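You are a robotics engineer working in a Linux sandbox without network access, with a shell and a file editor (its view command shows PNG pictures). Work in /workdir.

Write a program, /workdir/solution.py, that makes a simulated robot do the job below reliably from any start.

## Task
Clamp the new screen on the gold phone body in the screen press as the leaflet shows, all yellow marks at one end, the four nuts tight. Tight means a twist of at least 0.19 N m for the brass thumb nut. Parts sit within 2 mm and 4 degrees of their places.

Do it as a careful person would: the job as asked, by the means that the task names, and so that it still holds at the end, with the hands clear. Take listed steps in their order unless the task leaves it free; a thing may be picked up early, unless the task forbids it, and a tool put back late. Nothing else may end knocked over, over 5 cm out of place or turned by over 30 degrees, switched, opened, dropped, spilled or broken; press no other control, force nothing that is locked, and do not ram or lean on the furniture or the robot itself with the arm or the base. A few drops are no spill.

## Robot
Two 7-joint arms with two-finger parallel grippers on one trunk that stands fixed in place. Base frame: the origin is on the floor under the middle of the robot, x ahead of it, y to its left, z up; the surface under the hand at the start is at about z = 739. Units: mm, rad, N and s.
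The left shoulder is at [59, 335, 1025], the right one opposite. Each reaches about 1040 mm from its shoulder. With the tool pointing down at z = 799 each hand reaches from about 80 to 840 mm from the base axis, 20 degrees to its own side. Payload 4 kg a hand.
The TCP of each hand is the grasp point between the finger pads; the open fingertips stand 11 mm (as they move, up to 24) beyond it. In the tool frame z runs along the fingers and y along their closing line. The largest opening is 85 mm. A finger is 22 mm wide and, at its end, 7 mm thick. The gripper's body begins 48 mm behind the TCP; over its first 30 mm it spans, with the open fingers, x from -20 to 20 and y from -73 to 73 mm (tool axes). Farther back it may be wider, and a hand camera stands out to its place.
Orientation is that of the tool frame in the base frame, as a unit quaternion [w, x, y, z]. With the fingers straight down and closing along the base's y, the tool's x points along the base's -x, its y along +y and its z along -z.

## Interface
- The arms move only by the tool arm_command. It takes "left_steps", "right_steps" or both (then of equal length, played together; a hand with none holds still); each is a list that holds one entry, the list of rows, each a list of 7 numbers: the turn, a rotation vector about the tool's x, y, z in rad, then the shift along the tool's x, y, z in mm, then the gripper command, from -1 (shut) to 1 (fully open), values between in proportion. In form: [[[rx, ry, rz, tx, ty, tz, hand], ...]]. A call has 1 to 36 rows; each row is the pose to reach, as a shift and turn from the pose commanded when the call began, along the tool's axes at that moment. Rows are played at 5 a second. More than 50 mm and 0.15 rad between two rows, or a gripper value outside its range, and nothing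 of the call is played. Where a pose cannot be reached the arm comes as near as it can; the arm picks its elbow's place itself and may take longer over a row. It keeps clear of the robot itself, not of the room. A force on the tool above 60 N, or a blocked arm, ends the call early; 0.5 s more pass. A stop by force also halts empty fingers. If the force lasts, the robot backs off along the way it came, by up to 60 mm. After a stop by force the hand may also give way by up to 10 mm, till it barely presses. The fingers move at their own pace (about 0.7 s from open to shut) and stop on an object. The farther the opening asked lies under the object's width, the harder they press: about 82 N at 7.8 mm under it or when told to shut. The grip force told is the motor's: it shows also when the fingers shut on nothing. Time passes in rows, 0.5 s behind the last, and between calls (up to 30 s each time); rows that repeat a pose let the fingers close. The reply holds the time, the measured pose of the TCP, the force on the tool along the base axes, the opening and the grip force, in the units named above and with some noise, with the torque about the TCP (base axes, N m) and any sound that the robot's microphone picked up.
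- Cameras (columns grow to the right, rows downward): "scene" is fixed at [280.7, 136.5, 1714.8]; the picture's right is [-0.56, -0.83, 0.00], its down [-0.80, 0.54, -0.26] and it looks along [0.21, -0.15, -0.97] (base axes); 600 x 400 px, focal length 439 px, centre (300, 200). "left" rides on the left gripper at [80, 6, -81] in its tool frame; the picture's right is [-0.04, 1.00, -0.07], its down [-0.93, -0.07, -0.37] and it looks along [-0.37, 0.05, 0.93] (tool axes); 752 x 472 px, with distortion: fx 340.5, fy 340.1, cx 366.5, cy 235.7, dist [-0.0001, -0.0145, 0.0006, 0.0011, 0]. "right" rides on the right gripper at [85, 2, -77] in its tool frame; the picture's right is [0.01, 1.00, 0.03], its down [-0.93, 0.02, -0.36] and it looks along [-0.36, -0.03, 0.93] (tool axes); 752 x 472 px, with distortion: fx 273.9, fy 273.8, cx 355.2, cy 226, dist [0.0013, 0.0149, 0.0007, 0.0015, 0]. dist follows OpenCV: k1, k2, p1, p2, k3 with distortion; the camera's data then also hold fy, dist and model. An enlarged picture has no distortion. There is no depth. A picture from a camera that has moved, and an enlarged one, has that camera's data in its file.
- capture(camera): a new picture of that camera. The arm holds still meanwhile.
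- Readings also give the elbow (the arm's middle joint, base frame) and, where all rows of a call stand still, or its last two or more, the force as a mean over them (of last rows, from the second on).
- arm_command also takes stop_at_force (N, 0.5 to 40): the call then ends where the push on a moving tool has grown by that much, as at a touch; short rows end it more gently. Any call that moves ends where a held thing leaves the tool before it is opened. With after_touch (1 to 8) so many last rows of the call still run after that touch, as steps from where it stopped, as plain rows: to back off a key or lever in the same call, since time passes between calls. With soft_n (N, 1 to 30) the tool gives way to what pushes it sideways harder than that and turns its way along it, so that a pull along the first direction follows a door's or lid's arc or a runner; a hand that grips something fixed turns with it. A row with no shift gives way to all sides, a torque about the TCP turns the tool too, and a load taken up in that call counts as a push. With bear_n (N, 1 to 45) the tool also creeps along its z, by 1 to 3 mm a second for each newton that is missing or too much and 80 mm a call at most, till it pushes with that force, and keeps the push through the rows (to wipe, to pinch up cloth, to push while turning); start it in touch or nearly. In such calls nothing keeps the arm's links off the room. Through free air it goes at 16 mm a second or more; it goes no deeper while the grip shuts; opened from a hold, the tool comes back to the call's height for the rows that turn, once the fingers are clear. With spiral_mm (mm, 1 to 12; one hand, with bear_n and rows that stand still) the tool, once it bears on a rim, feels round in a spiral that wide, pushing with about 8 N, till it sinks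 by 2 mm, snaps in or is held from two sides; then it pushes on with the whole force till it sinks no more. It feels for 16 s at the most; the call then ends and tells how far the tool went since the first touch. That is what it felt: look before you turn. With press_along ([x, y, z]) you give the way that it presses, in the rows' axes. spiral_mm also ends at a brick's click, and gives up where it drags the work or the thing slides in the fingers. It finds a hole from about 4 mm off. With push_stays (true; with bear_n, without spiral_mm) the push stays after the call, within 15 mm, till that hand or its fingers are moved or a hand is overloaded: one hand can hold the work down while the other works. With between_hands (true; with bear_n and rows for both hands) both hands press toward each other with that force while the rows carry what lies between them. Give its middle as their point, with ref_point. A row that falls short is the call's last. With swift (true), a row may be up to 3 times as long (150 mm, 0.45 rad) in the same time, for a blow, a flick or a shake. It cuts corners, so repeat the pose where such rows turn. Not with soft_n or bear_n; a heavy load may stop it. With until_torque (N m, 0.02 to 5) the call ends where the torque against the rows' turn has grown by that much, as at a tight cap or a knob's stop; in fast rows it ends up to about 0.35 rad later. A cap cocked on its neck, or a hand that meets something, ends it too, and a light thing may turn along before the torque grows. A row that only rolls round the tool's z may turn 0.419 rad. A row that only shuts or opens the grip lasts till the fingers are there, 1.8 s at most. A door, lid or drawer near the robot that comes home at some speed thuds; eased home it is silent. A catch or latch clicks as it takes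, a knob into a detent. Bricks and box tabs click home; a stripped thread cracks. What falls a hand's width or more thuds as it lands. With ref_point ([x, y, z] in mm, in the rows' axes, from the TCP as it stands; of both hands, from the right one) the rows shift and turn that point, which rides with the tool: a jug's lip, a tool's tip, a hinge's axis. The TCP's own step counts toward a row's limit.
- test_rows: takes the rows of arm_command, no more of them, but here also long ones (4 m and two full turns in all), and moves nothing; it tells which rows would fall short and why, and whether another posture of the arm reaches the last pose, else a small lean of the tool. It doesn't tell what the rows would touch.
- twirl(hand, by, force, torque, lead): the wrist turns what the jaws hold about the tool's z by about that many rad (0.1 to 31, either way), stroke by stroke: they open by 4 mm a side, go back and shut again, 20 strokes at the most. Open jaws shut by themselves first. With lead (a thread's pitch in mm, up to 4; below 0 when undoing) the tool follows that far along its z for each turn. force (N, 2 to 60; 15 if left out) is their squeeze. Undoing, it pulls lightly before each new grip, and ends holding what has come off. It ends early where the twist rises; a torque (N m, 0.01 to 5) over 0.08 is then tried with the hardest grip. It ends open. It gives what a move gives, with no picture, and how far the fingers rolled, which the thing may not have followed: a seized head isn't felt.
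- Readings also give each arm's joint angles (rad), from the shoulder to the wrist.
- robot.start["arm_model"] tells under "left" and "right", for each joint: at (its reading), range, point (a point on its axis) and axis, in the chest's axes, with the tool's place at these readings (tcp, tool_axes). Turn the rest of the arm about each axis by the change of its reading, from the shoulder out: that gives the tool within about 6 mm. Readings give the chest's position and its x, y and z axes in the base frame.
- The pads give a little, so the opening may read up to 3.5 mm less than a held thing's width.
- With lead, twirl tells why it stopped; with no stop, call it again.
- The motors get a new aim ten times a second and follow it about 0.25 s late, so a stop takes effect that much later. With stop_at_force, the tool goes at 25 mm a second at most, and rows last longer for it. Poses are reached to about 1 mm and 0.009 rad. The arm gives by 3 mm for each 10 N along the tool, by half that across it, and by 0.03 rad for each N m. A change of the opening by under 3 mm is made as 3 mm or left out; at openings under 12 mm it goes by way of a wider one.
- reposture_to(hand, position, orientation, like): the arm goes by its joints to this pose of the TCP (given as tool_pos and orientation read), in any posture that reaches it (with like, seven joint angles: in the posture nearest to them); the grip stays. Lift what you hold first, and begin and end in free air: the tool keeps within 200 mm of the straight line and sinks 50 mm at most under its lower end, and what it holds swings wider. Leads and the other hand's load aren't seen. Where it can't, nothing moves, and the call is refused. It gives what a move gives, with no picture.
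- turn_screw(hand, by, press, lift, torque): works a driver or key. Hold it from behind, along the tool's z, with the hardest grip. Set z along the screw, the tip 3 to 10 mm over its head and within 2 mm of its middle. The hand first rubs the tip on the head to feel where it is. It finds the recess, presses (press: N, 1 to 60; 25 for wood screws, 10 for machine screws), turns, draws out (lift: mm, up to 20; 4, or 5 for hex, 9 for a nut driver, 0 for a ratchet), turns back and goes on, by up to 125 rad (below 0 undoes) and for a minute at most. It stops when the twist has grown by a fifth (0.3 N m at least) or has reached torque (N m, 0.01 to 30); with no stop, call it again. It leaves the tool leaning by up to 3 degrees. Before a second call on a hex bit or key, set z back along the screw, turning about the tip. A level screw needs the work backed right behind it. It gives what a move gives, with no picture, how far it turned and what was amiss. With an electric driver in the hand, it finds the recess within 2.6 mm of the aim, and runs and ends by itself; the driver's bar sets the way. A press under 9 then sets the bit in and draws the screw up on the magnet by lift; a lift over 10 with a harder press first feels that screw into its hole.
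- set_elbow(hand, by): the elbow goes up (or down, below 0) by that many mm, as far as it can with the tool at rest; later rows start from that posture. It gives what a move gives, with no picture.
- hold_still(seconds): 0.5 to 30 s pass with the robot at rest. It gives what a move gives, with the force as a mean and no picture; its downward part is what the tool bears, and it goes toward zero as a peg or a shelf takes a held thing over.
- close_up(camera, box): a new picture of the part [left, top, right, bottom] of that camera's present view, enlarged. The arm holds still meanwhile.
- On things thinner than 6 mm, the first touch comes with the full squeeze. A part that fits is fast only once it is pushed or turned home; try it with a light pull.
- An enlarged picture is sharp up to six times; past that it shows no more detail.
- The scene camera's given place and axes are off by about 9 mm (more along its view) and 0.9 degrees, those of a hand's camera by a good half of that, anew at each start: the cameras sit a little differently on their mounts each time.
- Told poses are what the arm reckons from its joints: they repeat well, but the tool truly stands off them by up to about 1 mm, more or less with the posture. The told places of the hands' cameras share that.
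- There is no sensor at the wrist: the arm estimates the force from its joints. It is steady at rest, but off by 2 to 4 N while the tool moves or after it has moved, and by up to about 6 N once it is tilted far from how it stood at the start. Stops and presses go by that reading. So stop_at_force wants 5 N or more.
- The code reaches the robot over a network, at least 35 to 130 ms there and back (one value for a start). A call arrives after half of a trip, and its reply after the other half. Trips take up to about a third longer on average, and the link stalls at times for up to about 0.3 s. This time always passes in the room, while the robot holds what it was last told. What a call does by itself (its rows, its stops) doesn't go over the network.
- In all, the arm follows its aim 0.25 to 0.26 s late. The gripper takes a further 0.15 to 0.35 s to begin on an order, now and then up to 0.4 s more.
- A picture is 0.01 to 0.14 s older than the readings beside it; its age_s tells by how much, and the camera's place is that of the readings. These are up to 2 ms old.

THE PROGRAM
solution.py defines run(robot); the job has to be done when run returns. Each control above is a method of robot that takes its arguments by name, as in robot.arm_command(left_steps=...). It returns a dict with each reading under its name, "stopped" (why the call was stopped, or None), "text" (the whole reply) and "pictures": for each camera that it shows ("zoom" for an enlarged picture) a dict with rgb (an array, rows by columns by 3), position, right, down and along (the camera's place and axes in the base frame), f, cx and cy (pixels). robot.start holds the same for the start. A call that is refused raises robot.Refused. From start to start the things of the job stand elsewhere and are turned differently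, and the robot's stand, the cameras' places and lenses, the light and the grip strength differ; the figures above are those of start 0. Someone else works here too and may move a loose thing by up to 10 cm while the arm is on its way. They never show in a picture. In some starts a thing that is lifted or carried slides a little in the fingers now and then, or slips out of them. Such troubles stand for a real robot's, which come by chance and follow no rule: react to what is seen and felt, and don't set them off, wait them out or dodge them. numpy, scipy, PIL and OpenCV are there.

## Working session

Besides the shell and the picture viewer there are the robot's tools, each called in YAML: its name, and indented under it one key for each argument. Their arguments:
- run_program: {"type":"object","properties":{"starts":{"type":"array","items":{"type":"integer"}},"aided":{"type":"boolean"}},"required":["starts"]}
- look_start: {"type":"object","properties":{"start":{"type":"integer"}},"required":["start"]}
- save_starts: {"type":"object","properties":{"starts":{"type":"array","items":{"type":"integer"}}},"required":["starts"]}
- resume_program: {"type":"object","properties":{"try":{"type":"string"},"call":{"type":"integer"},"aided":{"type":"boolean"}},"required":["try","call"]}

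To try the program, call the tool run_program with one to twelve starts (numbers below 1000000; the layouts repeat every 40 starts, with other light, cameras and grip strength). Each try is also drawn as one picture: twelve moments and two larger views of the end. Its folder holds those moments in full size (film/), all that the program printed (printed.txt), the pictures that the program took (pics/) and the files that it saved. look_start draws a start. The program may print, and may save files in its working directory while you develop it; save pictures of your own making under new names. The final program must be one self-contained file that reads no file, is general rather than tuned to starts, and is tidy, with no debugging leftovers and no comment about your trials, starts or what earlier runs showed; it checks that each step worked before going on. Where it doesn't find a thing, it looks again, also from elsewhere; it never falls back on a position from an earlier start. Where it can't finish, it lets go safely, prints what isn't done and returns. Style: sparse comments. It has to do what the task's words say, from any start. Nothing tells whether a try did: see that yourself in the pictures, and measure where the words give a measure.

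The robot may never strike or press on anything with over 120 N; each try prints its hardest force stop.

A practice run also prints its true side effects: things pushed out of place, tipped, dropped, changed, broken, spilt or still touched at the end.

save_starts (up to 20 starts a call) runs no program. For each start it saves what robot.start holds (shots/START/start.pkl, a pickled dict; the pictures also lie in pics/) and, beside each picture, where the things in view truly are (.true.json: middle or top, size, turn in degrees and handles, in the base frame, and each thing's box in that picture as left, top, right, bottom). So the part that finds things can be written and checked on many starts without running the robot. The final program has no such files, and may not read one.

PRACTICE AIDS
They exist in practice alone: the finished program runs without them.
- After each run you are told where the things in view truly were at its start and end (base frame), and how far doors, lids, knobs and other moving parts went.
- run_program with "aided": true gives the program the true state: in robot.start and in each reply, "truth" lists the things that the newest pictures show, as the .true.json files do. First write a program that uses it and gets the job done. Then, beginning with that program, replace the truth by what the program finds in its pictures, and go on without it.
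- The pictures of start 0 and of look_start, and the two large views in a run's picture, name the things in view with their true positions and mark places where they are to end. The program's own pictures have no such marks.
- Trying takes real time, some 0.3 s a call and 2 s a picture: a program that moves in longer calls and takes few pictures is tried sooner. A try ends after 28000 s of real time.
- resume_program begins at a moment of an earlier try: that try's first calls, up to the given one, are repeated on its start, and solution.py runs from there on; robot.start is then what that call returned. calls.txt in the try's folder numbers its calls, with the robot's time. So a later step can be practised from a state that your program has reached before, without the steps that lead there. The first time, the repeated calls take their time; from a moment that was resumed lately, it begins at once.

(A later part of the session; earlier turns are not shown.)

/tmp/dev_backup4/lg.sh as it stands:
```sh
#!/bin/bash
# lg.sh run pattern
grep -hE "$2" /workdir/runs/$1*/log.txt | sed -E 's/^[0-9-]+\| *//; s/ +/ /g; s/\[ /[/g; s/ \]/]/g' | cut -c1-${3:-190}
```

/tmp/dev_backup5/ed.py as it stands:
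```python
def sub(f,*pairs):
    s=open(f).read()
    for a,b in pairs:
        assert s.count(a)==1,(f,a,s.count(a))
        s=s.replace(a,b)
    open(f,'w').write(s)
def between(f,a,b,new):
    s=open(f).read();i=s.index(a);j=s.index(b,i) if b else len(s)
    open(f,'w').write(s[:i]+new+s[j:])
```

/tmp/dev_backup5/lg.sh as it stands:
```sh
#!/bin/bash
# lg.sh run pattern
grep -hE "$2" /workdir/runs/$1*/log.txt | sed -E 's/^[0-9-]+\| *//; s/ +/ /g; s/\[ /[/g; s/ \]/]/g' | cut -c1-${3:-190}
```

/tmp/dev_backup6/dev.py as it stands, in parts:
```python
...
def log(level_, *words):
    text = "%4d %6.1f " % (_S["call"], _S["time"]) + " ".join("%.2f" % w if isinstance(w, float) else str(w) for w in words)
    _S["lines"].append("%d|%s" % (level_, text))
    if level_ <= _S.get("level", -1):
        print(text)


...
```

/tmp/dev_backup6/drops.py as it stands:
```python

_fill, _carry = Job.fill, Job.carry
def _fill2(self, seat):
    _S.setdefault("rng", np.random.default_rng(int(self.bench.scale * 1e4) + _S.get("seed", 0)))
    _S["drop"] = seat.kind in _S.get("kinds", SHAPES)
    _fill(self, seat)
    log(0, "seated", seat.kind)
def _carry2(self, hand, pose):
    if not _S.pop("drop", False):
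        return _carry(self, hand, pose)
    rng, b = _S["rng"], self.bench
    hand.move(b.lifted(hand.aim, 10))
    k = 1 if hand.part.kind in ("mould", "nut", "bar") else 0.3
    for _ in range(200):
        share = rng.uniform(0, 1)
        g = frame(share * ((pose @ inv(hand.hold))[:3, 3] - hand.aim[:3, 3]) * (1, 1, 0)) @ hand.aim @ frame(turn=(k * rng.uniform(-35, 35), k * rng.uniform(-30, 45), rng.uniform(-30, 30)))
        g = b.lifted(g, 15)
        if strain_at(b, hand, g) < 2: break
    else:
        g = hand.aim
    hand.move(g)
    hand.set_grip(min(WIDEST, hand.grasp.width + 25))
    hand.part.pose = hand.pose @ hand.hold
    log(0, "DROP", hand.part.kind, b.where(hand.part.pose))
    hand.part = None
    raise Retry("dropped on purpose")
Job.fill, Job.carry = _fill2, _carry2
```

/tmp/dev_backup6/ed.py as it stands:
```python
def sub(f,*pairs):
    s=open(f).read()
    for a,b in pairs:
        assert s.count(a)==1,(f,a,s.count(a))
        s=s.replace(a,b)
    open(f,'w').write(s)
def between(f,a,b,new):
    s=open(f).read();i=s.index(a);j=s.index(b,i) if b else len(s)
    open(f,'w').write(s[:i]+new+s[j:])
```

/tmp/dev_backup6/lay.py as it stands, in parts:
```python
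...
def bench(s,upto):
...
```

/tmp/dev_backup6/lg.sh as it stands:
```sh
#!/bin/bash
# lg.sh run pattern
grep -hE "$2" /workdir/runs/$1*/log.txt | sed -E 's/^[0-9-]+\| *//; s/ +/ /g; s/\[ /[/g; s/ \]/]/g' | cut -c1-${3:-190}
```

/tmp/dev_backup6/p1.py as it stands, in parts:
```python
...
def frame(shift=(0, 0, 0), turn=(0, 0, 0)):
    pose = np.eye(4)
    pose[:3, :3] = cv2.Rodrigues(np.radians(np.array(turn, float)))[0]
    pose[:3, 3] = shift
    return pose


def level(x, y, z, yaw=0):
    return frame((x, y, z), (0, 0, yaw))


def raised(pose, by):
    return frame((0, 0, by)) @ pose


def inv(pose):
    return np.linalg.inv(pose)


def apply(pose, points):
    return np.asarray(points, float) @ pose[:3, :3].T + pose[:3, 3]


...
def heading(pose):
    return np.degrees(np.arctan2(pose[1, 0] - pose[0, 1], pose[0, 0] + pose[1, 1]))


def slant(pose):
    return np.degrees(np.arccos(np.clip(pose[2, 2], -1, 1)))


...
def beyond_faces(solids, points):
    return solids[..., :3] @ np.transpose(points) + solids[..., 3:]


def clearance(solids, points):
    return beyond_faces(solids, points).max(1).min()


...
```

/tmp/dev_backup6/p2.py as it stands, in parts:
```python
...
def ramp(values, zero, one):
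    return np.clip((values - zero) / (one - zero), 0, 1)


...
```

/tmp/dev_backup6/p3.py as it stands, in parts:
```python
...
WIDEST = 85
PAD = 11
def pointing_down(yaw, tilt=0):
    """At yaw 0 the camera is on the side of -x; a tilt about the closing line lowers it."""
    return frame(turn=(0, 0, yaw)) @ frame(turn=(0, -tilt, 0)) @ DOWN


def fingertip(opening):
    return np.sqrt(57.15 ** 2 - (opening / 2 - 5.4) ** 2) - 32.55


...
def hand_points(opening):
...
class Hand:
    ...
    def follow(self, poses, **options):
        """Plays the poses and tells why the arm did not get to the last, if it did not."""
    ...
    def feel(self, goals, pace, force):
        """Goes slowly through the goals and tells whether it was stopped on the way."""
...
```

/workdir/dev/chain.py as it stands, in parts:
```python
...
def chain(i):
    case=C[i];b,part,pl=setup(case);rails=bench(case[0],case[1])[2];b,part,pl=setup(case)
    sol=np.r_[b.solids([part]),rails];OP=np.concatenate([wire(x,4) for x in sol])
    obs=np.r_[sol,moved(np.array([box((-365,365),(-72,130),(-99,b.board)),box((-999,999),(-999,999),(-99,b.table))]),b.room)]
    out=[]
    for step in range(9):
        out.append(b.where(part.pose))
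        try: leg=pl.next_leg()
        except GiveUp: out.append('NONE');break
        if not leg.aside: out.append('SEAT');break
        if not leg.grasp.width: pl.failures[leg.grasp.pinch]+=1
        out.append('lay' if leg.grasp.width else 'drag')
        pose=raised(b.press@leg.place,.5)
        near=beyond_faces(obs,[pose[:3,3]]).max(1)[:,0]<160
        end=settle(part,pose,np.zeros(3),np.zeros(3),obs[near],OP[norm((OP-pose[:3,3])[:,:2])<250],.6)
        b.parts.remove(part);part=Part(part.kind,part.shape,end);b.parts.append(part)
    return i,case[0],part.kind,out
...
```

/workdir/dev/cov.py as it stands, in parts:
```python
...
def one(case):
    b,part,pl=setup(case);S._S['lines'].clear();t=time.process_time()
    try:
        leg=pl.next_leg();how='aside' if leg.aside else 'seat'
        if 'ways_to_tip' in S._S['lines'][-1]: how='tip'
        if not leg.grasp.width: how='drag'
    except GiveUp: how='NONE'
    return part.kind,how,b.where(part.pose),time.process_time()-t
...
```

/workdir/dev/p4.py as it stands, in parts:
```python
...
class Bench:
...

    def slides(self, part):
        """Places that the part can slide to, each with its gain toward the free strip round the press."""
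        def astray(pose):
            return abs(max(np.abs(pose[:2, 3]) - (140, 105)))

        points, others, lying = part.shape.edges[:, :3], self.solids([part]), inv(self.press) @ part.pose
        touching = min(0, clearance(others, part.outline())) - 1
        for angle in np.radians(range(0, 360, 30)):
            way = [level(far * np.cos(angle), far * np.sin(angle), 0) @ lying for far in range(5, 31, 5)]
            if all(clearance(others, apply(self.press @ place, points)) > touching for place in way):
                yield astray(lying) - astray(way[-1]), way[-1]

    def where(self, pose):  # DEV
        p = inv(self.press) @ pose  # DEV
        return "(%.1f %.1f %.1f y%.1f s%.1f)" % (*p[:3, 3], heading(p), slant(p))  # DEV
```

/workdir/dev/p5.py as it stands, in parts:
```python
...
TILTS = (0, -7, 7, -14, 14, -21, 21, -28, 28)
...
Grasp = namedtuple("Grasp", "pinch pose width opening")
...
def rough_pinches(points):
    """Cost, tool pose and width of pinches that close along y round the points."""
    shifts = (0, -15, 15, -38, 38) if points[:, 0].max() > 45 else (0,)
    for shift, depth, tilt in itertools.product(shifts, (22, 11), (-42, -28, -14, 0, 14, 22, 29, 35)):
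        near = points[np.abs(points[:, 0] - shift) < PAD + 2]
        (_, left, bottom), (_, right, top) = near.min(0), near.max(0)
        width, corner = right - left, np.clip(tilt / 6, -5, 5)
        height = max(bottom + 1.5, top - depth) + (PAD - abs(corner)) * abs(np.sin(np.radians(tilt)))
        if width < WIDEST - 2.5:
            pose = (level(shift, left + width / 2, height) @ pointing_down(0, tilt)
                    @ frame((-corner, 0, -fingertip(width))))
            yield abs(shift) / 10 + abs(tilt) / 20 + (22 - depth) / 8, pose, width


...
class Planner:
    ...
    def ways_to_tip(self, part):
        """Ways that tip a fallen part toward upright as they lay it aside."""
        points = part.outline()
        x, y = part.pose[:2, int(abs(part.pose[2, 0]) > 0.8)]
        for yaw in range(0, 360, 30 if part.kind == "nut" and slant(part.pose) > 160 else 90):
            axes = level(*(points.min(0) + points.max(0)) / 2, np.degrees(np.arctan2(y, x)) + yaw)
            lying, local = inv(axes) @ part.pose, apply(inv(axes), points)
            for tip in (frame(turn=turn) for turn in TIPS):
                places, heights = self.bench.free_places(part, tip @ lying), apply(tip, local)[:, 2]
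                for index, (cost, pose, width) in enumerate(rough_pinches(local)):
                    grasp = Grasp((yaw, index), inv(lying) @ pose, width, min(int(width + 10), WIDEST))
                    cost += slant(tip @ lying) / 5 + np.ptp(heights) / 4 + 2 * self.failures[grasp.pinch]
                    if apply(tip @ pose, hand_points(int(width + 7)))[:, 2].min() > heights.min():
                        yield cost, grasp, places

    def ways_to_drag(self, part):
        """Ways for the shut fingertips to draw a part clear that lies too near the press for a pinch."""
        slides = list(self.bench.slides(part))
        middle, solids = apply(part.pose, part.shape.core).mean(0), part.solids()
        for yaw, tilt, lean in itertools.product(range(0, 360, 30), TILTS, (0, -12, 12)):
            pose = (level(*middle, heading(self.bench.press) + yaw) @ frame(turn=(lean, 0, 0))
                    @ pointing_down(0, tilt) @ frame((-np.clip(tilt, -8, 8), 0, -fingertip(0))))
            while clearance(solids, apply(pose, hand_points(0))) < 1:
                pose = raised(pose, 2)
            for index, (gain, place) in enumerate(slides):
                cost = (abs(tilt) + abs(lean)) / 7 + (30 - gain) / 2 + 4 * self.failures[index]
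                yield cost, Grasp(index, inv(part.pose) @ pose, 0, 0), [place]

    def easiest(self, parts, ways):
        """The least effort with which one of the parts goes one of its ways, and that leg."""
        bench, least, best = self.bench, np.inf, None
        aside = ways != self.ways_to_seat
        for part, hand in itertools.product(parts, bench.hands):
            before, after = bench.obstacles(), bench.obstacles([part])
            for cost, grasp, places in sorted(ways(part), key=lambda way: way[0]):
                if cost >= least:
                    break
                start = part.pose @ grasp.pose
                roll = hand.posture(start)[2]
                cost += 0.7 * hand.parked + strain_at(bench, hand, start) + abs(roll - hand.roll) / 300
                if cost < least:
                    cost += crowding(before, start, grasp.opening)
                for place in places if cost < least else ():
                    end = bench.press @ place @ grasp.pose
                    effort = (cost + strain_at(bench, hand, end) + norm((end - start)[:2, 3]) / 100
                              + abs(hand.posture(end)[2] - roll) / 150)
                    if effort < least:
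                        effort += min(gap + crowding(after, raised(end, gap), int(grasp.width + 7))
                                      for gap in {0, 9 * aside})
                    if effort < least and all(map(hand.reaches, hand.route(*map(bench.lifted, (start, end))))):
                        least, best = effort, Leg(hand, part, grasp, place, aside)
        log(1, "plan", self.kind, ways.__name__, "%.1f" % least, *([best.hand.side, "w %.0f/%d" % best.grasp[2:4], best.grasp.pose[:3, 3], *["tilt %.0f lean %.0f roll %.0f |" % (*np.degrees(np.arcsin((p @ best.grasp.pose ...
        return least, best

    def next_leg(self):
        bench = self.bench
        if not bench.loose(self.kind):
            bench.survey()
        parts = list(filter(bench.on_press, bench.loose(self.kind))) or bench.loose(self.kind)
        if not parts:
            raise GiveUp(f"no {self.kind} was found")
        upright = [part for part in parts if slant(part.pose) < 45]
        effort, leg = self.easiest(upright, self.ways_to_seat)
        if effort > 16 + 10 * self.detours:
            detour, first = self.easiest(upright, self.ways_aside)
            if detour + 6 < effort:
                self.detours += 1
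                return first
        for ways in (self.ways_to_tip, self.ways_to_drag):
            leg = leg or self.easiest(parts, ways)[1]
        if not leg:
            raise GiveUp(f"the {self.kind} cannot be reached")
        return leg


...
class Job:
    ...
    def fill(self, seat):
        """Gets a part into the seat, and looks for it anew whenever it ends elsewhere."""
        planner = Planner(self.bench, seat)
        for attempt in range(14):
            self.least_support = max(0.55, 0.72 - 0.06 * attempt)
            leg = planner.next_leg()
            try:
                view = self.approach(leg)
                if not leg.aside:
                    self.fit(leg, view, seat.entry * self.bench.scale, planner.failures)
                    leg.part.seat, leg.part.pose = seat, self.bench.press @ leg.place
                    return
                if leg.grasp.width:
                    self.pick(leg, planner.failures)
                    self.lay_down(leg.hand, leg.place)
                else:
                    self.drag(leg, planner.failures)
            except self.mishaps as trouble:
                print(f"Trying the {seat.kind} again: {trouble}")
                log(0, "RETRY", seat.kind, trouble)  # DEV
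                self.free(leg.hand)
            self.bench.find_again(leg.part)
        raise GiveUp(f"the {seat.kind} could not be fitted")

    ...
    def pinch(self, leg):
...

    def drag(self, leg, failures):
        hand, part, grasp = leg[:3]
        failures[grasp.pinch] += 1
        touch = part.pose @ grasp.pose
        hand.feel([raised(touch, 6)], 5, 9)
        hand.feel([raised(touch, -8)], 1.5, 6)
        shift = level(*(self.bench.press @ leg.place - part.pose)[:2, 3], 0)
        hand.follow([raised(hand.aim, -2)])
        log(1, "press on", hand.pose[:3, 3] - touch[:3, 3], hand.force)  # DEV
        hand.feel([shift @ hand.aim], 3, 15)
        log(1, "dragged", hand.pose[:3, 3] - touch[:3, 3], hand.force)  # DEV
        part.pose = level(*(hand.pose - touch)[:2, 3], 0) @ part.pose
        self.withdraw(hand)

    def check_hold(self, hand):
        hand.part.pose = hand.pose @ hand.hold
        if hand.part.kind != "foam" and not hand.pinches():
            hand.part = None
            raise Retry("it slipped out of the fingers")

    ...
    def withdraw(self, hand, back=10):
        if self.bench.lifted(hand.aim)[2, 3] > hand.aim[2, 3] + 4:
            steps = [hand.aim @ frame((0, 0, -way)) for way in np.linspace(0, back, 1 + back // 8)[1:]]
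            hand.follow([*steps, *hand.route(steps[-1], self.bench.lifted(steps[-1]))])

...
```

```bash
cd /workdir && python - <<'EOF'
import sys; sys.path.insert(0,'dev')
from ed import sub,between
between('dev/p4.py','    def slides(self, part):','    def where(self, pose):','''    def slides(self, part):
        """Directions in which the part can slide, each with the place it gets to and how cramped that is."""
        others, outline = self.solids([part]), part.outline()
        touching = min(0, clearance(others, outline)) - 2
        for angle in range(0, 360, 30):
            axes = level(*outline.mean(0), heading(self.press) + angle)
            way = [frame(far * axes[:3, 0]) for far in range(5, 46, 5)]
            gaps = [beyond_faces(others, apply(shift, outline)).max(1) for shift in way]
            place = inv(self.press) @ way[-1] @ part.pose
            if np.min(gaps) > touching and place[1, 3] < 115:
                yield axes, place, ramp(gaps[-1], 40, 0).mean(1).sum()

''')
between('dev/p5.py','    def ways_to_drag(self, part):','    def easiest(self','''    def ways_to_push(self, part):
        """Ways for the shut fingers to push a part clear that lies too near the press for a pinch."""
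        solids = part.solids()
        for index, (axes, place, cramped) in enumerate(self.bench.slides(part)):
            local = apply(inv(axes), part.outline())
            rear = local[np.argsort(local[:, 0] + 999 * (np.abs(local[:, 1]) > PAD))[:8]]
            for side, yaw, tilt in itertools.product((0, -7, 7), range(0, 360, 90), TILTS):
                height = rear[:, 2].min() + 1.5 + PAD * abs(np.sin(np.radians(tilt)))
                tool = pointing_down(yaw, tilt) @ frame((0, 0, -fingertip(0)))
                poses = (axes @ frame((rear[0, 0] - gap, side, height)) @ tool for gap in itertools.count(10))
                pose = next(pose for pose in poses if clearance(solids, apply(pose, hand_points(0))) > 2.5)
                cost = abs(tilt) / 7 + abs(side) / 4 + 5 * cramped + 4 * self.failures[index]
                yield cost, Grasp(index, inv(part.pose) @ pose, 0, 0), [place]

''')
between('dev/p5.py','    def drag(self, leg, failures):','    def check_hold(self','''    def push(self, leg, failures):
        hand, part, grasp = leg[:3]
        failures[grasp.pinch] += 1
        start = part.pose @ grasp.pose
        if hand.feel([raised(start, 25), start], 4, 8):
            hand.follow([raised(hand.aim, 1.5)])
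        hand.feel([level(*(self.bench.press @ leg.place - part.pose)[:2, 3], 0) @ hand.aim], 3, 7)
        log(1, "pushed", hand.pose[:3, 3] - start[:3, 3], hand.force)  # DEV
        part.pose = level(*(hand.pose - start)[:2, 3], 0) @ part.pose
        self.withdraw(hand)

''')
sub('dev/p5.py',('self.ways_to_drag','self.ways_to_push'),('self.drag(leg','self.push(leg'),
 ('''    for shift, depth, tilt in itertools.product(shifts, (22, 11), (-42, -28, -14, 0, 14, 22, 29, 35)):
        near = points[np.abs(points[:, 0] - shift) < PAD + 2]
        (_, left, bottom), (_, right, top) = near.min(0), near.max(0)
        width, corner = right - left, np.clip(tilt / 6, -5, 5)
        height = max(bottom + 1.5, top - depth) + (PAD - abs(corner)) * abs(np.sin(np.radians(tilt)))
        if width < WIDEST - 2.5:
            pose = (level(shift, left + width / 2, height) @ pointing_down(0, tilt)
''','''    for shift, depth, tilt in itertools.product(shifts, (22, 11, 3), (-42, -28, -14, 0, 14, 22, 29, 35)):
        _, across, up = points[np.abs(points[:, 0] - shift) < PAD + 2].T
        tips = max(up.min() + 1.5, up.max() - depth)
        across = across[up > tips - depth / 4]
        width, corner = np.ptp(across), np.clip(tilt / 6, -5, 5)
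        height = tips + (PAD - abs(corner)) * abs(np.sin(np.radians(tilt)))
        if 6 < width < WIDEST - 2.5 and height < up.max() - 2.5:
            pose = (level(shift, across.min() + width / 2, height) @ pointing_down(0, tilt)
'''),
 ('(22 - depth) / 8, pose, width','30 / depth, pose, width'))
sub('dev/cov.py',("how='drag'","how='push'"))
sub('dev/chain.py',("else 'drag'","else 'push'"),("out.append('lay' if","out.append('lay%.0f'%leg.grasp.width if"))
EOF
python build.py; export OMP_NUM_THREADS=1 OPENBLAS_NUM_THREADS=1; time timeout 570 python dev/cov.py
```

```text
1727 lines
240 start 13 seat 1 mould (55.5 138.5 -6.6 y16.4 s73.9)
659 start 10 seat 0 mould (-32.3 152.0 1.1 y-11.3 s0.0)
76 start 18 seat 8 nut (7.1 51.0 -0.0 y20.4 s180.0)
77 start 18 seat 8 nut (58.1 52.2 -0.0 y-15.8 s180.0)
101 start 13 seat 10 nut (-1.5 53.3 -0.0 y174.7 s180.0)
154 start 1 seat 8 nut (64.8 57.9 17.3 y170.4 s51.6)
433 start 4 seat 8 nut (-1.7 42.0 -0.0 y-179.6 s180.0)
477 start 13 seat 10 nut (-37.4 77.6 -13.4 y-126.9 s180.0)
535 start 2 seat 8 nut (53.0 166.1 -3.9 y-119.6 s6.5)
555 start 8 seat 8 nut (1.1 45.1 -0.0 y30.9 s180.0)
563 start 17 seat 8 nut (29.9 71.6 -12.3 y113.3 s180.0)
574 start 0 seat 9 nut (-1.6 -52.2 -0.0 y-138.7 s180.0)
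bar {'seat': 86, 'push': 17, 'tip': 11} max cpu 5.8
body {'tip': 7, 'seat': 127, 'aside': 3, 'push': 1} max cpu 5.5
mould {'aside': 1, 'seat': 62, 'tip': 25, 'NONE': 2} max cpu 3.3
nut {'tip': 78, 'seat': 100, 'NONE': 10, 'push': 7} max cpu 4.5
plate {'seat': 51} max cpu 0.8
screen {'seat': 60, 'tip': 4, 'push': 5, 'aside': 3} max cpu 5.8
real	4m26.290s
user	8m26.883s
sys	0m0.595s
```

```bash
cd /workdir && python - <<'EOF'
import sys; sys.path.insert(0,'dev')
from ed import sub,between
sub('dev/p5.py',
 ('''                for index, (cost, pose, width) in enumerate(rough_pinches(local)):
                    grasp = Grasp((yaw, index), inv(lying) @ pose, width, min(int(width + 10), WIDEST))
                    cost += slant(tip @ lying) / 5 + np.ptp(heights) / 4 + 2 * self.failures[grasp.pinch]
                    if apply(tip @ pose, hand_points(int(width + 7)))[:, 2].min() > heights.min():
                        yield cost, grasp, places
''','''                for index, (cost, pose, width) in enumerate(rough_pinches(local)):
                    grasp = Grasp((yaw, index), inv(lying) @ pose, width, min(int(width + 10), WIDEST))
                    cost += slant(tip @ lying) / 5 + np.ptp(heights) / 4 + 2 * self.failures[grasp.pinch]
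                    if apply(tip @ pose, hand_points(int(width + 7)))[:, 2].min() > heights.min():
                        yield cost, grasp, places
                        yield cost + 4, grasp._replace(opening=min(int(width + 5), WIDEST)), places
'''))
EOF
python build.py; export OMP_NUM_THREADS=1 OPENBLAS_NUM_THREADS=1; time timeout 570 python dev/chain.py push NONE | sort -k3,3 | cut -c1-200
```

```text
1728 lines
218 15 bar (104 -4 -4 y96 s0) push (104 40 -4 y96 s0) SEAT
220 1 bar (123 -0 -5 y-90 s0) push (123 44 -5 y-90 s0) SEAT
222 8 bar (107 4 -4 y92 s0) push (107 49 -4 y92 s0) SEAT
224 8 bar (107 3 -4 y91 s0) push (107 48 -4 y91 s0) SEAT
257 0 bar (-104 -1 -5 y-89 s0) push (-104 -46 -5 y-89 s0) SEAT
287 11 bar (110 3 -5 y92 s0) push (110 48 -5 y92 s0) SEAT
302 16 bar (100 0 -4 y-85 s0) push (100 45 -4 y-85 s0) SEAT
335 7 bar (-100 5 -4 y-88 s0) push (-100 50 -4 y-88 s0) SEAT
345 8 bar (110 1 -4 y93 s0) push (110 46 -4 y93 s0) SEAT
358 12 bar (82 0 7 y-89 s0) push (82 45 7 y-89 s0) SEAT
392 7 bar (108 -1 -4 y89 s0) push (108 -46 -4 y89 s0) SEAT
435 5 bar (-116 -0 -5 y-85 s0) push (-116 -45 -5 y-85 s0) SEAT
436 5 bar (-109 4 -5 y-94 s0) push (-109 49 -5 y-94 s0) SEAT
440 18 bar (-102 4 -5 y-87 s0) push (-102 -40 -5 y-87 s0) SEAT
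530 4 bar (-103 3 -5 y91 s0) push (-103 -41 -5 y91 s0) SEAT
63 12 bar (81 0 7 y-91 s0) push (81 -44 7 y-91 s0) SEAT
646 16 bar (111 -0 -4 y-89 s0) push (111 44 -4 y-89 s0) SEAT
550 15 body (-123 -14 -7 y-93 s166) lay54 (-0 -144 -19 y41 s180) lay55 (-0 -145 -19 y-3 s180) lay55 (-0 -145 -19 y-3 s180) lay55 (-0 -145 -19 y-3 s180) lay55 (-0 -145 -19 y-3 s180) lay55 (-0 -145 -19 
240 13 mould (55 138 -6 y16 s73) NONE
659 10 mould (-32 152 1 y-11 s0) NONE
101 13 nut (-1 53 -0 y174 s180) NONE
110 0 nut (-44 76 -13 y32 s180) lay13 (-65 -155 -18 y-6 s180) lay26 (-78 -165 -4 y171 s0) SEAT
154 1 nut (64 57 17 y170 s51) NONE
197 18 nut (-41 77 1 y-129 s0) push (-86 77 1 y-129 s0) SEAT
206 8 nut (-59 -52 -0 y-153 s180) push (-20 -75 -14 y-175 s162) lay24 (-64 -160 -4 y-135 s0) SEAT
305 9 nut (-64 59 -0 y-2 s180) push (-25 81 -14 y98 s180) lay27 (-70 -154 -19 y137 s180) lay28 (-78 -166 -4 y81 s0) SEAT
433 4 nut (-1 42 -0 y-179 s180) NONE
477 13 nut (-37 77 -13 y-126 s180) NONE
517 18 nut (-58 52 -0 y38 s180) push (-19 74 -12 y61 s180) lay13 (-65 -155 -18 y-121 s180) lay25 (-81 -164 -4 y100 s0) SEAT
535 2 nut (53 166 -3 y-119 s6) NONE
555 8 nut (1 45 -0 y30 s180) NONE
562 17 nut (40 67 -5 y-6 s146) push (-4 67 -5 y-0 s147) push (-4 110 -12 y-153 s180) lay24 (61 -145 -4 y0 s0) SEAT
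563 17 nut (29 71 -12 y113 s180) NONE
574 0 nut (-1 -52 -0 y-138 s180) lay13 (-71 -153 -18 y-167 s180) lay26 (-78 -165 -4 y80 s0) SEAT
607 11 nut (-10 -51 -0 y-177 s180) push (27 -30 3 y-1 s169) NONE
76 18 nut (7 51 -0 y20 s180) NONE
77 18 nut (58 52 -0 y-15 s180) NONE
103 18 screen (-125 27 -7 y-89 s169) push (-124 72 -7 y-80 s171) lay56 (-160 -145 -18 y-116 s180) push (-199 -167 -18 y-115 s180) push (-175 -394 -18 y-115 s180) push (-198 -433 -18 y-115 s180) push (
192 11 screen (-122 13 -7 y-88 s169) push (-122 58 -7 y-77 s171) lay57 (-160 -145 -18 y-27 s180) push (-199 -167 -18 y-27 s180) push (-176 -206 -18 y-28 s180) push (-199 -245 -18 y-28 s180) push (-199
296 4 screen (-126 19 -6 y-69 s170) push (-124 64 -8 y-85 s170) lay57 (-160 -144 -18 y98 s180) push (-199 -167 -18 y98 s180) push (-176 -206 -18 y97 s180) push (-137 -183 -18 y97 s180) push (-160 -144
609 9 screen (-107 40 6 y-97 s36) push (-140 16 -3 y-96 s0) SEAT
611 9 screen (-142 35 -6 y-91 s179) push (-164 -3 -9 y-90 s171) lay62 (-159 -145 -19 y-92 s180) push (-198 -167 -19 y-92 s180) push (-221 -206 -19 y-92 s180) push (-182 -229 -19 y-92 s180) push (-159 
real	2m16.561s
user	4m12.246s
sys	0m0.407s
```

```bash
cd /workdir && python - <<'EOF'
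import sys; sys.path.insert(0,'dev')
from ed import sub,between
sub('dev/p4.py',
 ('''        others, outline = self.solids([part]), part.outline()
        touching = min(0, clearance(others, outline)) - 2
''','''        others, outline = self.solids([part]), part.outline() + (0, 0, 2.5)
        touching = min(0, clearance(others, outline)) - 0.5
'''),
 ('if np.min(gaps) > touching and place[1, 3] < 115:','if np.min(gaps) > touching and all(np.abs(place[:2, 3]) < (340, 120)):'))
EOF
python build.py dev/awk.py
```

```text
1755 lines
```

run_program:
  starts: [10,4]
  aided: true

```text
start 10: the program ran to its end; ended at 881 s after 403 calls; force stops 0; side effects: none; picture: runs/023_start10/film.png
truly, at the start (base frame, mm): green mould end middle [743.0, 49.0, 757.0], turned 21.0 degrees; blue clamp bar middle [636.0, 265.0, 756.0], turned -87.0 degrees; green mould end middle [736.0, -83.0, 757.0], turned 172.0 degrees; blue clamp bar middle [664.0, -298.0, 756.0], turned 74.0 degrees; gold phone body middle [715.0, -211.0, 756.0], turned 106.0 degrees; new white screen middle [684.0, 165.0, 754.0], turned -102.0 degrees; orange foam pad middle [621.0, -200.0, 753.0], turned -87.0 degrees; black pressure plate middle [595.0, 151.0, 756.0], turned 93.0 degrees; brass thumb nut middle [583.0, 309.0, 752.0], turned -125.0 degrees; brass thumb nut middle [649.0, 321.0, 752.0], turned 16.0 degrees; brass thumb nut middle [618.0, -333.0, 752.0], turned 14.0 degrees; brass thumb nut middle [683.0, -364.0, 752.0], turned 16.0 degrees; screen press middle [636.0, -18.0, 773.0], turned -87.0 degrees; grey job board middle [665.0, -16.0, 746.0], turned -87.0 degrees; blue contact plate middle [658.0, -483.0, 755.0], turned -91.0 degrees; green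 radio board middle [735.0, -484.0, 755.0], turned -91.0 degrees
truly, at the end (base frame, mm): green mould end middle [634.0, 42.0, 769.0], turned 93.0 degrees; blue clamp bar middle [638.0, -49.0, 791.0], turned -87.0 degrees; green mould end middle [640.0, -78.0, 769.0], turned -88.0 degrees; blue clamp bar middle [635.0, 15.0, 791.0], turned 93.0 degrees; new white screen middle [637.0, -18.0, 772.0], turned -87.0 degrees; orange foam pad middle [637.0, -18.0, 776.0], turned -88.0 degrees; black pressure plate middle [637.0, -18.0, 783.0], turned 93.0 degrees; brass thumb nut middle [591.0, -51.0, 801.0], turned 159.0 degrees; brass thumb nut middle [649.0, 321.0, 752.0], turned 16.0 degrees; brass thumb nut middle [714.0, -54.0, 752.0], turned 43.0 degrees; brass thumb nut middle [685.0, -47.0, 801.0], turned 64.0 degrees
Trying the screen again: set down awkwardly for the test
Trying the bar again: set down awkwardly for the test
Trying the bar again: set down awkwardly for the test
Trying the nut again: set down awkwardly for the test
Trying the nut again: it slipped out of the fingers
Not done, as test over. Still to fit: nut, nut.
 403  881.1 end: real 1504 cpu 99 retries 5

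start 4: the program ran to its end; ended at 793 s after 328 calls; force stops 0; side effects: none; picture: runs/023_start4/film.png
truly, at the start (base frame, mm): green mould end middle [655.0, -16.0, 766.0], turned 176.0 degrees; blue clamp bar middle [595.0, 209.0, 763.0], turned -77.0 degrees; green mould end middle [640.0, -134.0, 766.0], turned 174.0 degrees; blue clamp bar middle [552.0, -342.0, 765.0], turned 89.0 degrees; gold phone body middle [537.0, 97.0, 765.0], turned 80.0 degrees; new white screen middle [626.0, 101.0, 763.0], turned 96.0 degrees; orange foam pad middle [505.0, -245.0, 763.0], turned -96.0 degrees; black pressure plate middle [593.0, -246.0, 765.0], turned 102.0 degrees; brass thumb nut middle [550.0, 251.0, 761.0], turned -117.0 degrees; brass thumb nut middle [617.0, 252.0, 761.0], turned -65.0 degrees; brass thumb nut middle [505.0, -389.0, 761.0], turned 18.0 degrees; brass thumb nut middle [581.0, -395.0, 761.0], turned -76.0 degrees; screen press middle [546.0, -71.0, 782.0], turned -96.0 degrees; grey job board middle [574.0, -74.0, 755.0], turned -96.0 degrees; green radio board middle [495.0, -509.0, 763.0], turned -85.0 degrees; blue contact plate middle [421.0, -515.0, 763.0], turned -85.0 degrees
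truly, at the end (base frame, mm): green mould end middle [553.0, -12.0, 779.0], turned 84.0 degrees; blue clamp bar middle [550.0, -40.0, 800.0], turned -96.0 degrees; green mould end middle [541.0, -132.0, 779.0], turned -96.0 degrees; blue clamp bar middle [543.0, -103.0, 800.0], turned -96.0 degrees; gold phone body middle [547.0, -72.0, 776.0], turned -96.0 degrees; new white screen middle [547.0, -72.0, 781.0], turned -96.0 degrees; orange foam pad middle [547.0, -71.0, 785.0], turned -96.0 degrees; black pressure plate middle [546.0, -72.0, 792.0], turned 84.0 degrees; brass thumb nut middle [551.0, 251.0, 761.0], turned -117.0 degrees; brass thumb nut middle [618.0, 252.0, 761.0], turned -65.0 degrees; brass thumb nut middle [590.0, -108.0, 811.0], turned 176.0 degrees; brass thumb nut middle [496.0, -67.0, 774.0], turned 17.0 degrees; blue contact plate middle [421.0, -515.0, 763.0], turned -85.0 degrees; green radio board middle [495.0, -509.0, 763.0], turned -85.0 degrees; test fixture middle [451.0, -640.0, 772.0], turned -85.0 degrees; beige job board middle [474.0, -637.0, 756.0], turned -85.0 degrees
Trying the screen again: set down awkwardly for the test
Trying the bar again: set down awkwardly for the test
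Trying the bar again: set down awkwardly for the test
Trying the nut again: set down awkwardly for the test
Trying the nut again: set down awkwardly for the test
Not done, as the nut cannot be reached. Still to fit: nut, nut, nut.
 328  793.1 end: real 1337 cpu 211 retries 5
```

```bash
cd /workdir && for s in 10 4; do echo == $s; dev/lg.sh 023_start$s 'AWK (bar|nut)|RETRY|plan (nut|bar).* (left|right)|pushed|inspect (bar|nut)|pulled' 150 | sed -E 's/inspect (\w+) \([^)]*\)/inspect \1/; s/ \| tilt[^|]*\|//; s/\[[^]]*\] tilt/tilt/'; done; ls runs/023_start4/pics | tail -2; python dev/rp.py 023_start4 2 $(grep -E "close_up|capture" runs/023_start4/calls.txt | tail -2 | cut -d' ' -f1)
```

```text
== 10
90 160.9 RETRY screen set down awkwardly for the test
147 262.2 plan bar ways_to_seat 3.4 left w 20/30 tilt -0 lean -0 roll 190 (-31.6 -0.0 37.1 y90.0 s0.0)
155 279.2 AWK bar (-105.1 0.2 9.8 y89.8 s0.2)
157 281.9 RETRY bar set down awkwardly for the test
163 292.1 inspect bar 3 0.93 (-105.3 0.6 -5.5 y89.8 s0.1) T[-0. 0. -0.8] yaw -87.0/3 tilt 0
163 292.1 plan bar ways_to_seat 4.7 right w 20/30 tilt 0 lean -0 roll 199 (-31.6 -0.0 37.1 y90.0 s0.0)
178 320.4 plan bar ways_to_push 10.1 right w 0/0 tilt -0 lean -0 roll 127 (-105.1 44.6 -5.5 y90.0 s0
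182 336.9 pushed [22.5 0.09 1.09] [0.3 -0.2 2.1]
190 351.2 inspect bar 3 0.99 (-105.0 13.9 -5.8 y90.1 s0.1) T[-0.7 -0.4 -1.1] yaw -87.0/3 tilt 0
190 351.2 plan bar ways_to_push 12.5 left w 0/0 tilt -0 lean 0 roll 293 (-105.0 -31.1 -5.7 y90.1 s0.1)
194 370.5 pushed [-10.1 0.09 0.21] [-1.1 0.9 1.2]
201 380.0 inspect bar 3 0.92 (-105.5 8.2 -5.1 y89.8 s0.5) T[-0.4 -0.1 -0.4] yaw -88.0/2 tilt 0
201 380.0 plan bar ways_to_push 12.3 left w 0/0 tilt -0 lean 0 roll 299 (-105.5 53.2 -5.1 y89.8 s0.5
205 396.2 pushed [33.58 1.42 0.37] [-1.6 0.2 1.4]
212 405.4 inspect bar 3 0.98 (-105.7 36.4 -5.5 y90.3 s0.1) T[-0.3 -0.6 -0.8] yaw -87.0/3 tilt 0
212 405.4 plan bar ways_to_tip 12.6 left w 20/29 tilt -0 lean -0 roll 204 (-159.1 -146.0 -10.5 y90.2 s0
229 439.7 inspect bar 3 0.93 (-158.8 -145.7 -11.3 y90.7 s0.8) T[-0.6 -0.1 -0.6] yaw -87.0/3 tilt 0
229 439.7 plan bar ways_to_seat 4.7 left w 20/30 tilt 0 lean -1 roll 210 (31.6 -0.0 37.1 y90.0 s0.0)
237 455.4 AWK bar (86.6 0.6 29.4 y90.3 s0.1)
239 458.5 RETRY bar set down awkwardly for the test
246 473.1 inspect bar 3 0.90 (86.6 1.1 7.6 y90.2 s1.4) T[0.6 0.7 -1.3] yaw -87.0/3 tilt 0
246 473.1 plan bar ways_to_push 20.9 right w 0/0 tilt 14 lean -0 roll 88 (86.6 46.1 7.6 y90.2 s1.4)
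250 512.7 pushed [43.73 2.38 -0.66] [-1.7 0.1 2.6]
257 522.9 inspect bar 3 0.94 (86.9 36.1 7.7 y89.6 s1.1) T[0.6 -0. -1.2] yaw -88.0/2 tilt 0
257 522.9 plan bar ways_to_seat 4.6 right w 20/30 tilt -0 lean -1 roll 197 (31.6 -0.0 37.1 y90.0 s0.0)
271 549.1 plan nut ways_to_seat 3.4 right w 25/35 tilt -0 lean -0 roll 207 (31.6 47.5 50.9 y30.0 s0.0)
279 567.2 AWK nut (40.7 76.5 13.5 y29.8 s0.3)
281 569.9 RETRY nut set down awkwardly for the test
287 580.1 inspect nut 3 0.90 (40.5 76.0 1.1 y24.4 s0.7) T[0.1 0.4 -0.5] yaw 43.0/-63 tilt 0
287 580.1 plan nut ways_to_seat 3.6 right w 25/35 tilt 0 lean -0 roll 204 (31.6 47.5 50.9 y30.0 s0.0)
302 608.3 pulled 0.00 [-2.4 -0.7 -1.1] height 5.77
337 716.9 plan nut ways_to_seat 4.3 left w 25/35 tilt 0 lean -0 roll 216 (31.6 -47.5 50.9 y-30.0 s0.0)
345 733.6 RETRY nut it slipped out of the fingers
351 744.2 inspect nut 3 0.91 (-234.4 -41.0 0.9 y-126.5 s1.0) T[0.2 -0. -0.1] yaw -151.0/146 tilt 0
351 744.2 plan nut ways_to_seat 2.8 left w 25/35 tilt -1 lean 0 roll 218 (31.6 -47.5 50.9 y-150.0 s0.0)
366 771.0 pulled 0.00 [-0.9 0.6 -1.9] height 5.63
== 4
90 160.6 RETRY screen set down awkwardly for the test
146 288.2 plan bar ways_to_seat 3.9 right w 20/30 tilt 0 lean -0 roll 179 (-31.7 0.0 37.2 y90.0 s0.0)
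154 306.7 AWK bar (-105.0 -0.7 10.0 y90.1 s0.3)
156 309.7 RETRY bar set down awkwardly for the test
163 322.6 inspect bar 3 0.97 (-105.2 0.2 -5.2 y89.6 s0.7) T[0.1 0.7 0.2] yaw 84.0/-6 tilt 0
163 322.6 plan bar ways_to_seat 3.1 left w 20/30 tilt -0 lean -0 roll 205 (-31.7 0.0 37.2 y90.0 s0.0)
177 347.2 plan bar ways_to_push 9.1 left w 0/0 tilt -0 lean -0 roll 292 (-105.0 -45.8 -5.2 y90.1 s0.7)
181 365.6 pushed [-34.18 3.51 0.24] [-1. 0.2 1.3]
188 375.7 inspect bar 3 0.83 (-105.7 -27.2 -4.4 y89.3 s0.8) T[-0. 0.2 1.] yaw 83.0/-7 tilt 0
188 375.7 plan bar ways_to_push 9.7 left w 0/0 tilt -0 lean -0 roll 300 (-105.7 17.8 -4.4 y89.3 s0.8)
192 417.5 pushed [44.8 -3.51 0.29] [1.8 -1.2 -2.5]
199 427.9 inspect bar 3 0.93 (-105.8 7.7 -5.1 y89.5 s0.4) T[-0.3 0.6 0.3] yaw 84.0/-7 tilt 0
199 427.9 plan bar ways_to_push 12.3 left w 0/0 tilt -0 lean 0 roll 298 (-105.8 52.7 -5.1 y89.5 s0.4)
203 450.2 pushed [44.56 -3.92 0.12] [-0.6 0.7 -0.3]
210 460.0 inspect bar 3 0.97 (-106.0 42.7 -5.3 y89.9 s0.8) T[-0.5 1.1 0.1] yaw 84.0/-6 tilt 0
210 460.0 plan bar ways_to_seat 6.4 left w 20/30 tilt -0 lean -1 roll 203 (31.7 0.0 37.2 y90.0 s0.0)
219 485.2 AWK bar (86.8 0.2 27.0 y-90.0 s0.2)
221 488.0 RETRY bar set down awkwardly for the test
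228 500.8 inspect bar 3 0.83 (87.5 -2.8 6.9 y89.7 s0.7) T[-0.3 0.5 -0.9] yaw -97.0/-6 tilt 0
228 500.8 plan bar ways_to_push 20.5 right w 0/0 tilt -7 lean -0 roll 284 (87.5 -47.8 6.9 y89.7 s0.7)
232 541.5 pushed [-44.9 5.14 0.3] [0.2 -0.2 -2.5]
239 551.5 inspect bar 3 0.85 (86.4 -38.6 6.8 y89.9 s1.2) T[0.2 0.4 -1.] yaw -96.0/-6 tilt 0
239 551.5 plan bar ways_to_seat 5.2 right w 20/30 tilt 7 lean -1 roll 219 (31.7 0.0 37.2 y90.0 s0.0)
253 598.1 plan nut ways_to_seat 3.8 right w 25/35 tilt -0 lean -0 roll 210 (31.7 47.6 51.0 y30.0 s0.0)
261 616.5 AWK nut (40.8 76.5 13.8 y30.0 s0.2)
263 619.4 RETRY nut set down awkwardly for the test
269 629.9 inspect nut 3 0.83 (41.0 76.5 0.8 y147.0 s0.6) T[-0.1 -0.2 0.1] yaw 52.0/51 tilt 0
269 629.9 plan nut ways_to_seat 2.8 right w 25/35 tilt -7 lean -1 roll 206 (31.7 47.6 51.0 y150.0 s0.0
284 667.7 pulled 0.00 [-1.4 -1.2 -2.5] height 2.96
311 747.4 plan nut ways_to_seat 4.4 right w 25/35 tilt 0 lean -0 roll 209 (31.7 -47.6 51.0 y30.0 s0.0)
319 766.0 AWK nut (0.2 -50.6 41.2 y90.0 s0.1)
321 768.9 RETRY nut set down awkwardly for the test
327 779.6 inspect nut 3 0.92 (0.0 -50.4 13.3 y-29.6 s2.0) T[0.4 0.4 -0.4] yaw 17.0/-125 tilt 0
373_zoom.json
373_zoom.png
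```

View /tmp/m.png

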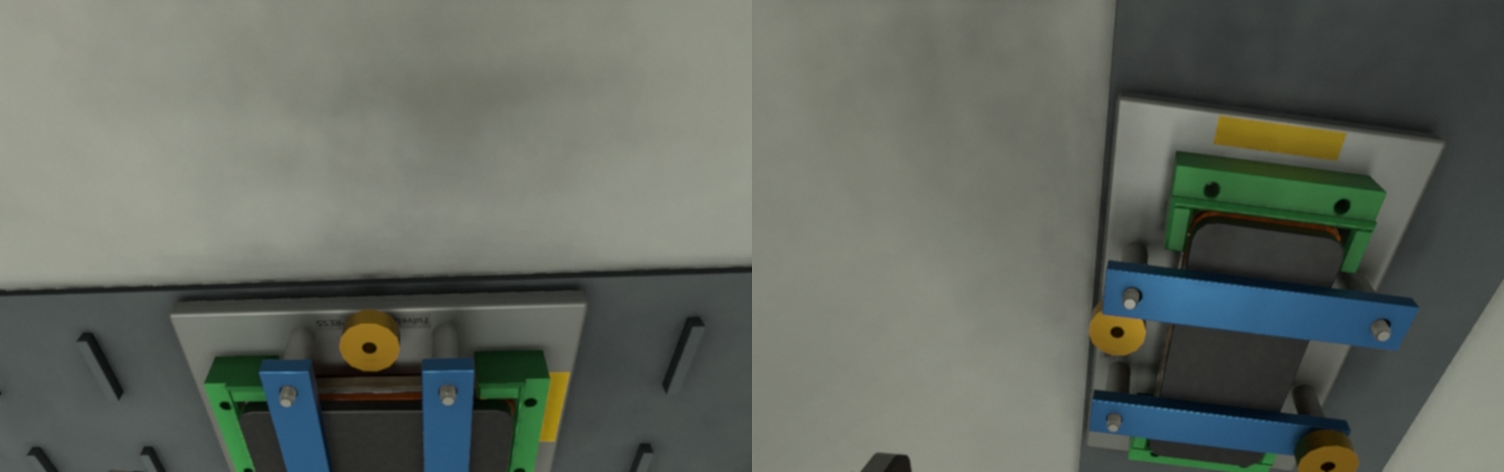

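```bash
cd /workdir && grep -hE "^2\| *(181|182|193|194|204|205) " runs/023_start10/log.txt | sed -E 's/ +/ /g' | cut -c1-330; grep -hE "^2\| *(180|181|192|203) " runs/023_start4/log.txt | sed -E 's/ +/ /g'| cut -c1-330
```

```text
2| 181 334.4 move right 19 err [-0.1 -0.61 -1.21] [-0.03 0.07 -0.23] F [ 0.2 -0.8 1.9] open 0.0 T 0.15 roll 137/127 
2| 182 336.9 move right 15 err [-21.92 -1.85 1.45] [-0.1 -0.04 -0.16] F [ 0.3 -0.2 2.1] open 0.0 T 0.08 roll 135/126 ["stopped in row 9 (right hand): the force on the tool changed by as much as was asked; the commanded pose now lies on the row's line, as far along as t"]
2| 193 368.8 move left 20 err [-0.5 -0.61 -0.29] [ 0.08 -0.03 0.13] F [-0.9 0.2 0.4] open 0.0 T -0.05 roll 287/293 
2| 194 370.5 move left 15 err [34.45 2. 0.29] [ 0.05 -0.02 0.09] F [-1.1 0.9 1.2] open 0.0 T 0.13 roll 287/293 ["stopped in row 5 (left hand): the force on the tool changed by as much as was asked; the commanded pose now lies on the row's line, as far along as th"]
2| 204 393.0 move left 19 err [-0.22 0.22 0.17] [-0.02 -0.1 -0.2 ] F [-0.9 -0.3 1.1] open 0.0 T 0.06 roll 286/299 
2| 205 396.2 move left 15 err [-10.91 -0.89 0.32] [-0.18 -0.07 -0.14] F [-1.6 0.2 1.4] open 0.0 T -0.03 roll 286/298 ["stopped in row 13 (left hand): the force on the tool changed by as much as was asked; the commanded pose now lies on the row's line, as far along as t"]
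2| 180 362.3 move left 20 err [-0.08 -0.39 -1.06] [ 0.08 -0.02 0.47] F [ 0.1 -0.7 -0.4] open 0.0 T -0.01 roll 280/292 
2| 181 365.6 move left 15 err [ 9.82 -0.8 0.56] [ 0.22 -0.02 0.33] F [-1. 0.2 1.3] open 0.0 T 0.00 roll 280/293 ["stopped in row 13 (left hand): the force on the tool changed by as much as was asked; the commanded pose now lies on the row's line, as far along as t"]
2| 192 417.5 move left 15 err [0.3 0.46 0.32] [ 0.1 -0.07 0.15] F [ 1.8 -1.2 -2.5] open 0.0 T 0.12 roll 280/297 
2| 203 450.2 move left 15 err [0.49 0.42 0.29] [-0.09 -0.11 -0.09] F [-0.6 0.7 -0.3] open 0.0 T -0.07 roll 279/296 
```

```bash
cd /workdir && python - <<'EOF'
import sys; sys.path.insert(0,'dev')
from ed import sub,between
sub('dev/p4.py',('range(5, 46, 5)','range(5, 56, 5)'))
sub('dev/p5.py',('@ hand.aim], 3, 7)','@ hand.aim], 3, 12)'),
 ('height = rear[:, 2].min() + 1.5 + PAD * abs(np.sin(np.radians(tilt)))','height = rear[:, 2].min() + min(3, part.shape.height / 2) + PAD * abs(np.sin(np.radians(tilt)))'))
EOF
echo '_S["cap"]=3200;_S["seed"]=5' > /tmp/cap.py; python build.py; export OMP_NUM_THREADS=1 OPENBLAS_NUM_THREADS=1; timeout 570 python dev/chain.py push | grep -E " (bar|nut) " | sort -k3,3 | cut -c1-150;  python build.py /tmp/cap.py dev/drops.py
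```

```text
1728 lines
218 15 bar (104 -4 -4 y96 s0) push (104 50 -4 y96 s0) SEAT
220 1 bar (123 -0 -5 y-90 s0) push (123 54 -5 y-90 s0) SEAT
222 8 bar (107 4 -4 y92 s0) push (107 59 -4 y92 s0) SEAT
224 8 bar (107 3 -4 y91 s0) push (107 58 -4 y91 s0) SEAT
257 0 bar (-104 -1 -5 y-89 s0) push (-104 53 -5 y-89 s0) SEAT
287 11 bar (110 3 -5 y92 s0) push (110 58 -5 y92 s0) SEAT
302 16 bar (100 0 -4 y-85 s0) push (100 55 -4 y-85 s0) SEAT
335 7 bar (-100 5 -4 y-88 s0) push (-100 60 -4 y-88 s0) SEAT
345 8 bar (110 1 -4 y93 s0) push (110 56 -4 y93 s0) SEAT
358 12 bar (82 0 7 y-89 s0) push (110 48 -4 y-89 s0) SEAT
392 7 bar (108 -1 -4 y89 s0) push (108 -56 -4 y89 s0) SEAT
435 5 bar (-116 -0 -5 y-85 s0) push (-116 -55 -5 y-85 s0) SEAT
436 5 bar (-109 4 -5 y-94 s0) push (-109 59 -5 y-94 s0) SEAT
440 18 bar (-102 4 -5 y-87 s0) push (-102 -50 -5 y-87 s0) SEAT
530 4 bar (-103 3 -5 y91 s0) push (-103 -51 -5 y91 s0) SEAT
63 12 bar (81 0 7 y-91 s0) push (81 -54 7 y-91 s0) SEAT
646 16 bar (111 -0 -4 y-89 s0) push (111 54 -4 y-89 s0) SEAT
110 0 nut (-44 76 -13 y32 s180) lay13 (-65 -155 -18 y-6 s180) lay26 (-78 -165 -4 y171 s0) SEAT
197 18 nut (-41 77 1 y-129 s0) push (-96 77 1 y-129 s0) SEAT
206 8 nut (-59 -52 -0 y-153 s180) push (-11 -79 -15 y-178 s165) lay24 (-64 -160 -4 y-135 s0) SEAT
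305 9 nut (-64 59 -0 y-2 s180) push (-16 86 -14 y98 s180) lay27 (-70 -154 -19 y137 s180) lay28 (-78 -166 -4 y81 s0) SEAT
517 18 nut (-58 52 -0 y38 s180) NONE
562 17 nut (40 67 -5 y-6 s146) push (-14 68 -6 y-4 s148) NONE
607 11 nut (-10 -51 -0 y-177 s180) NONE
1756 lines
```

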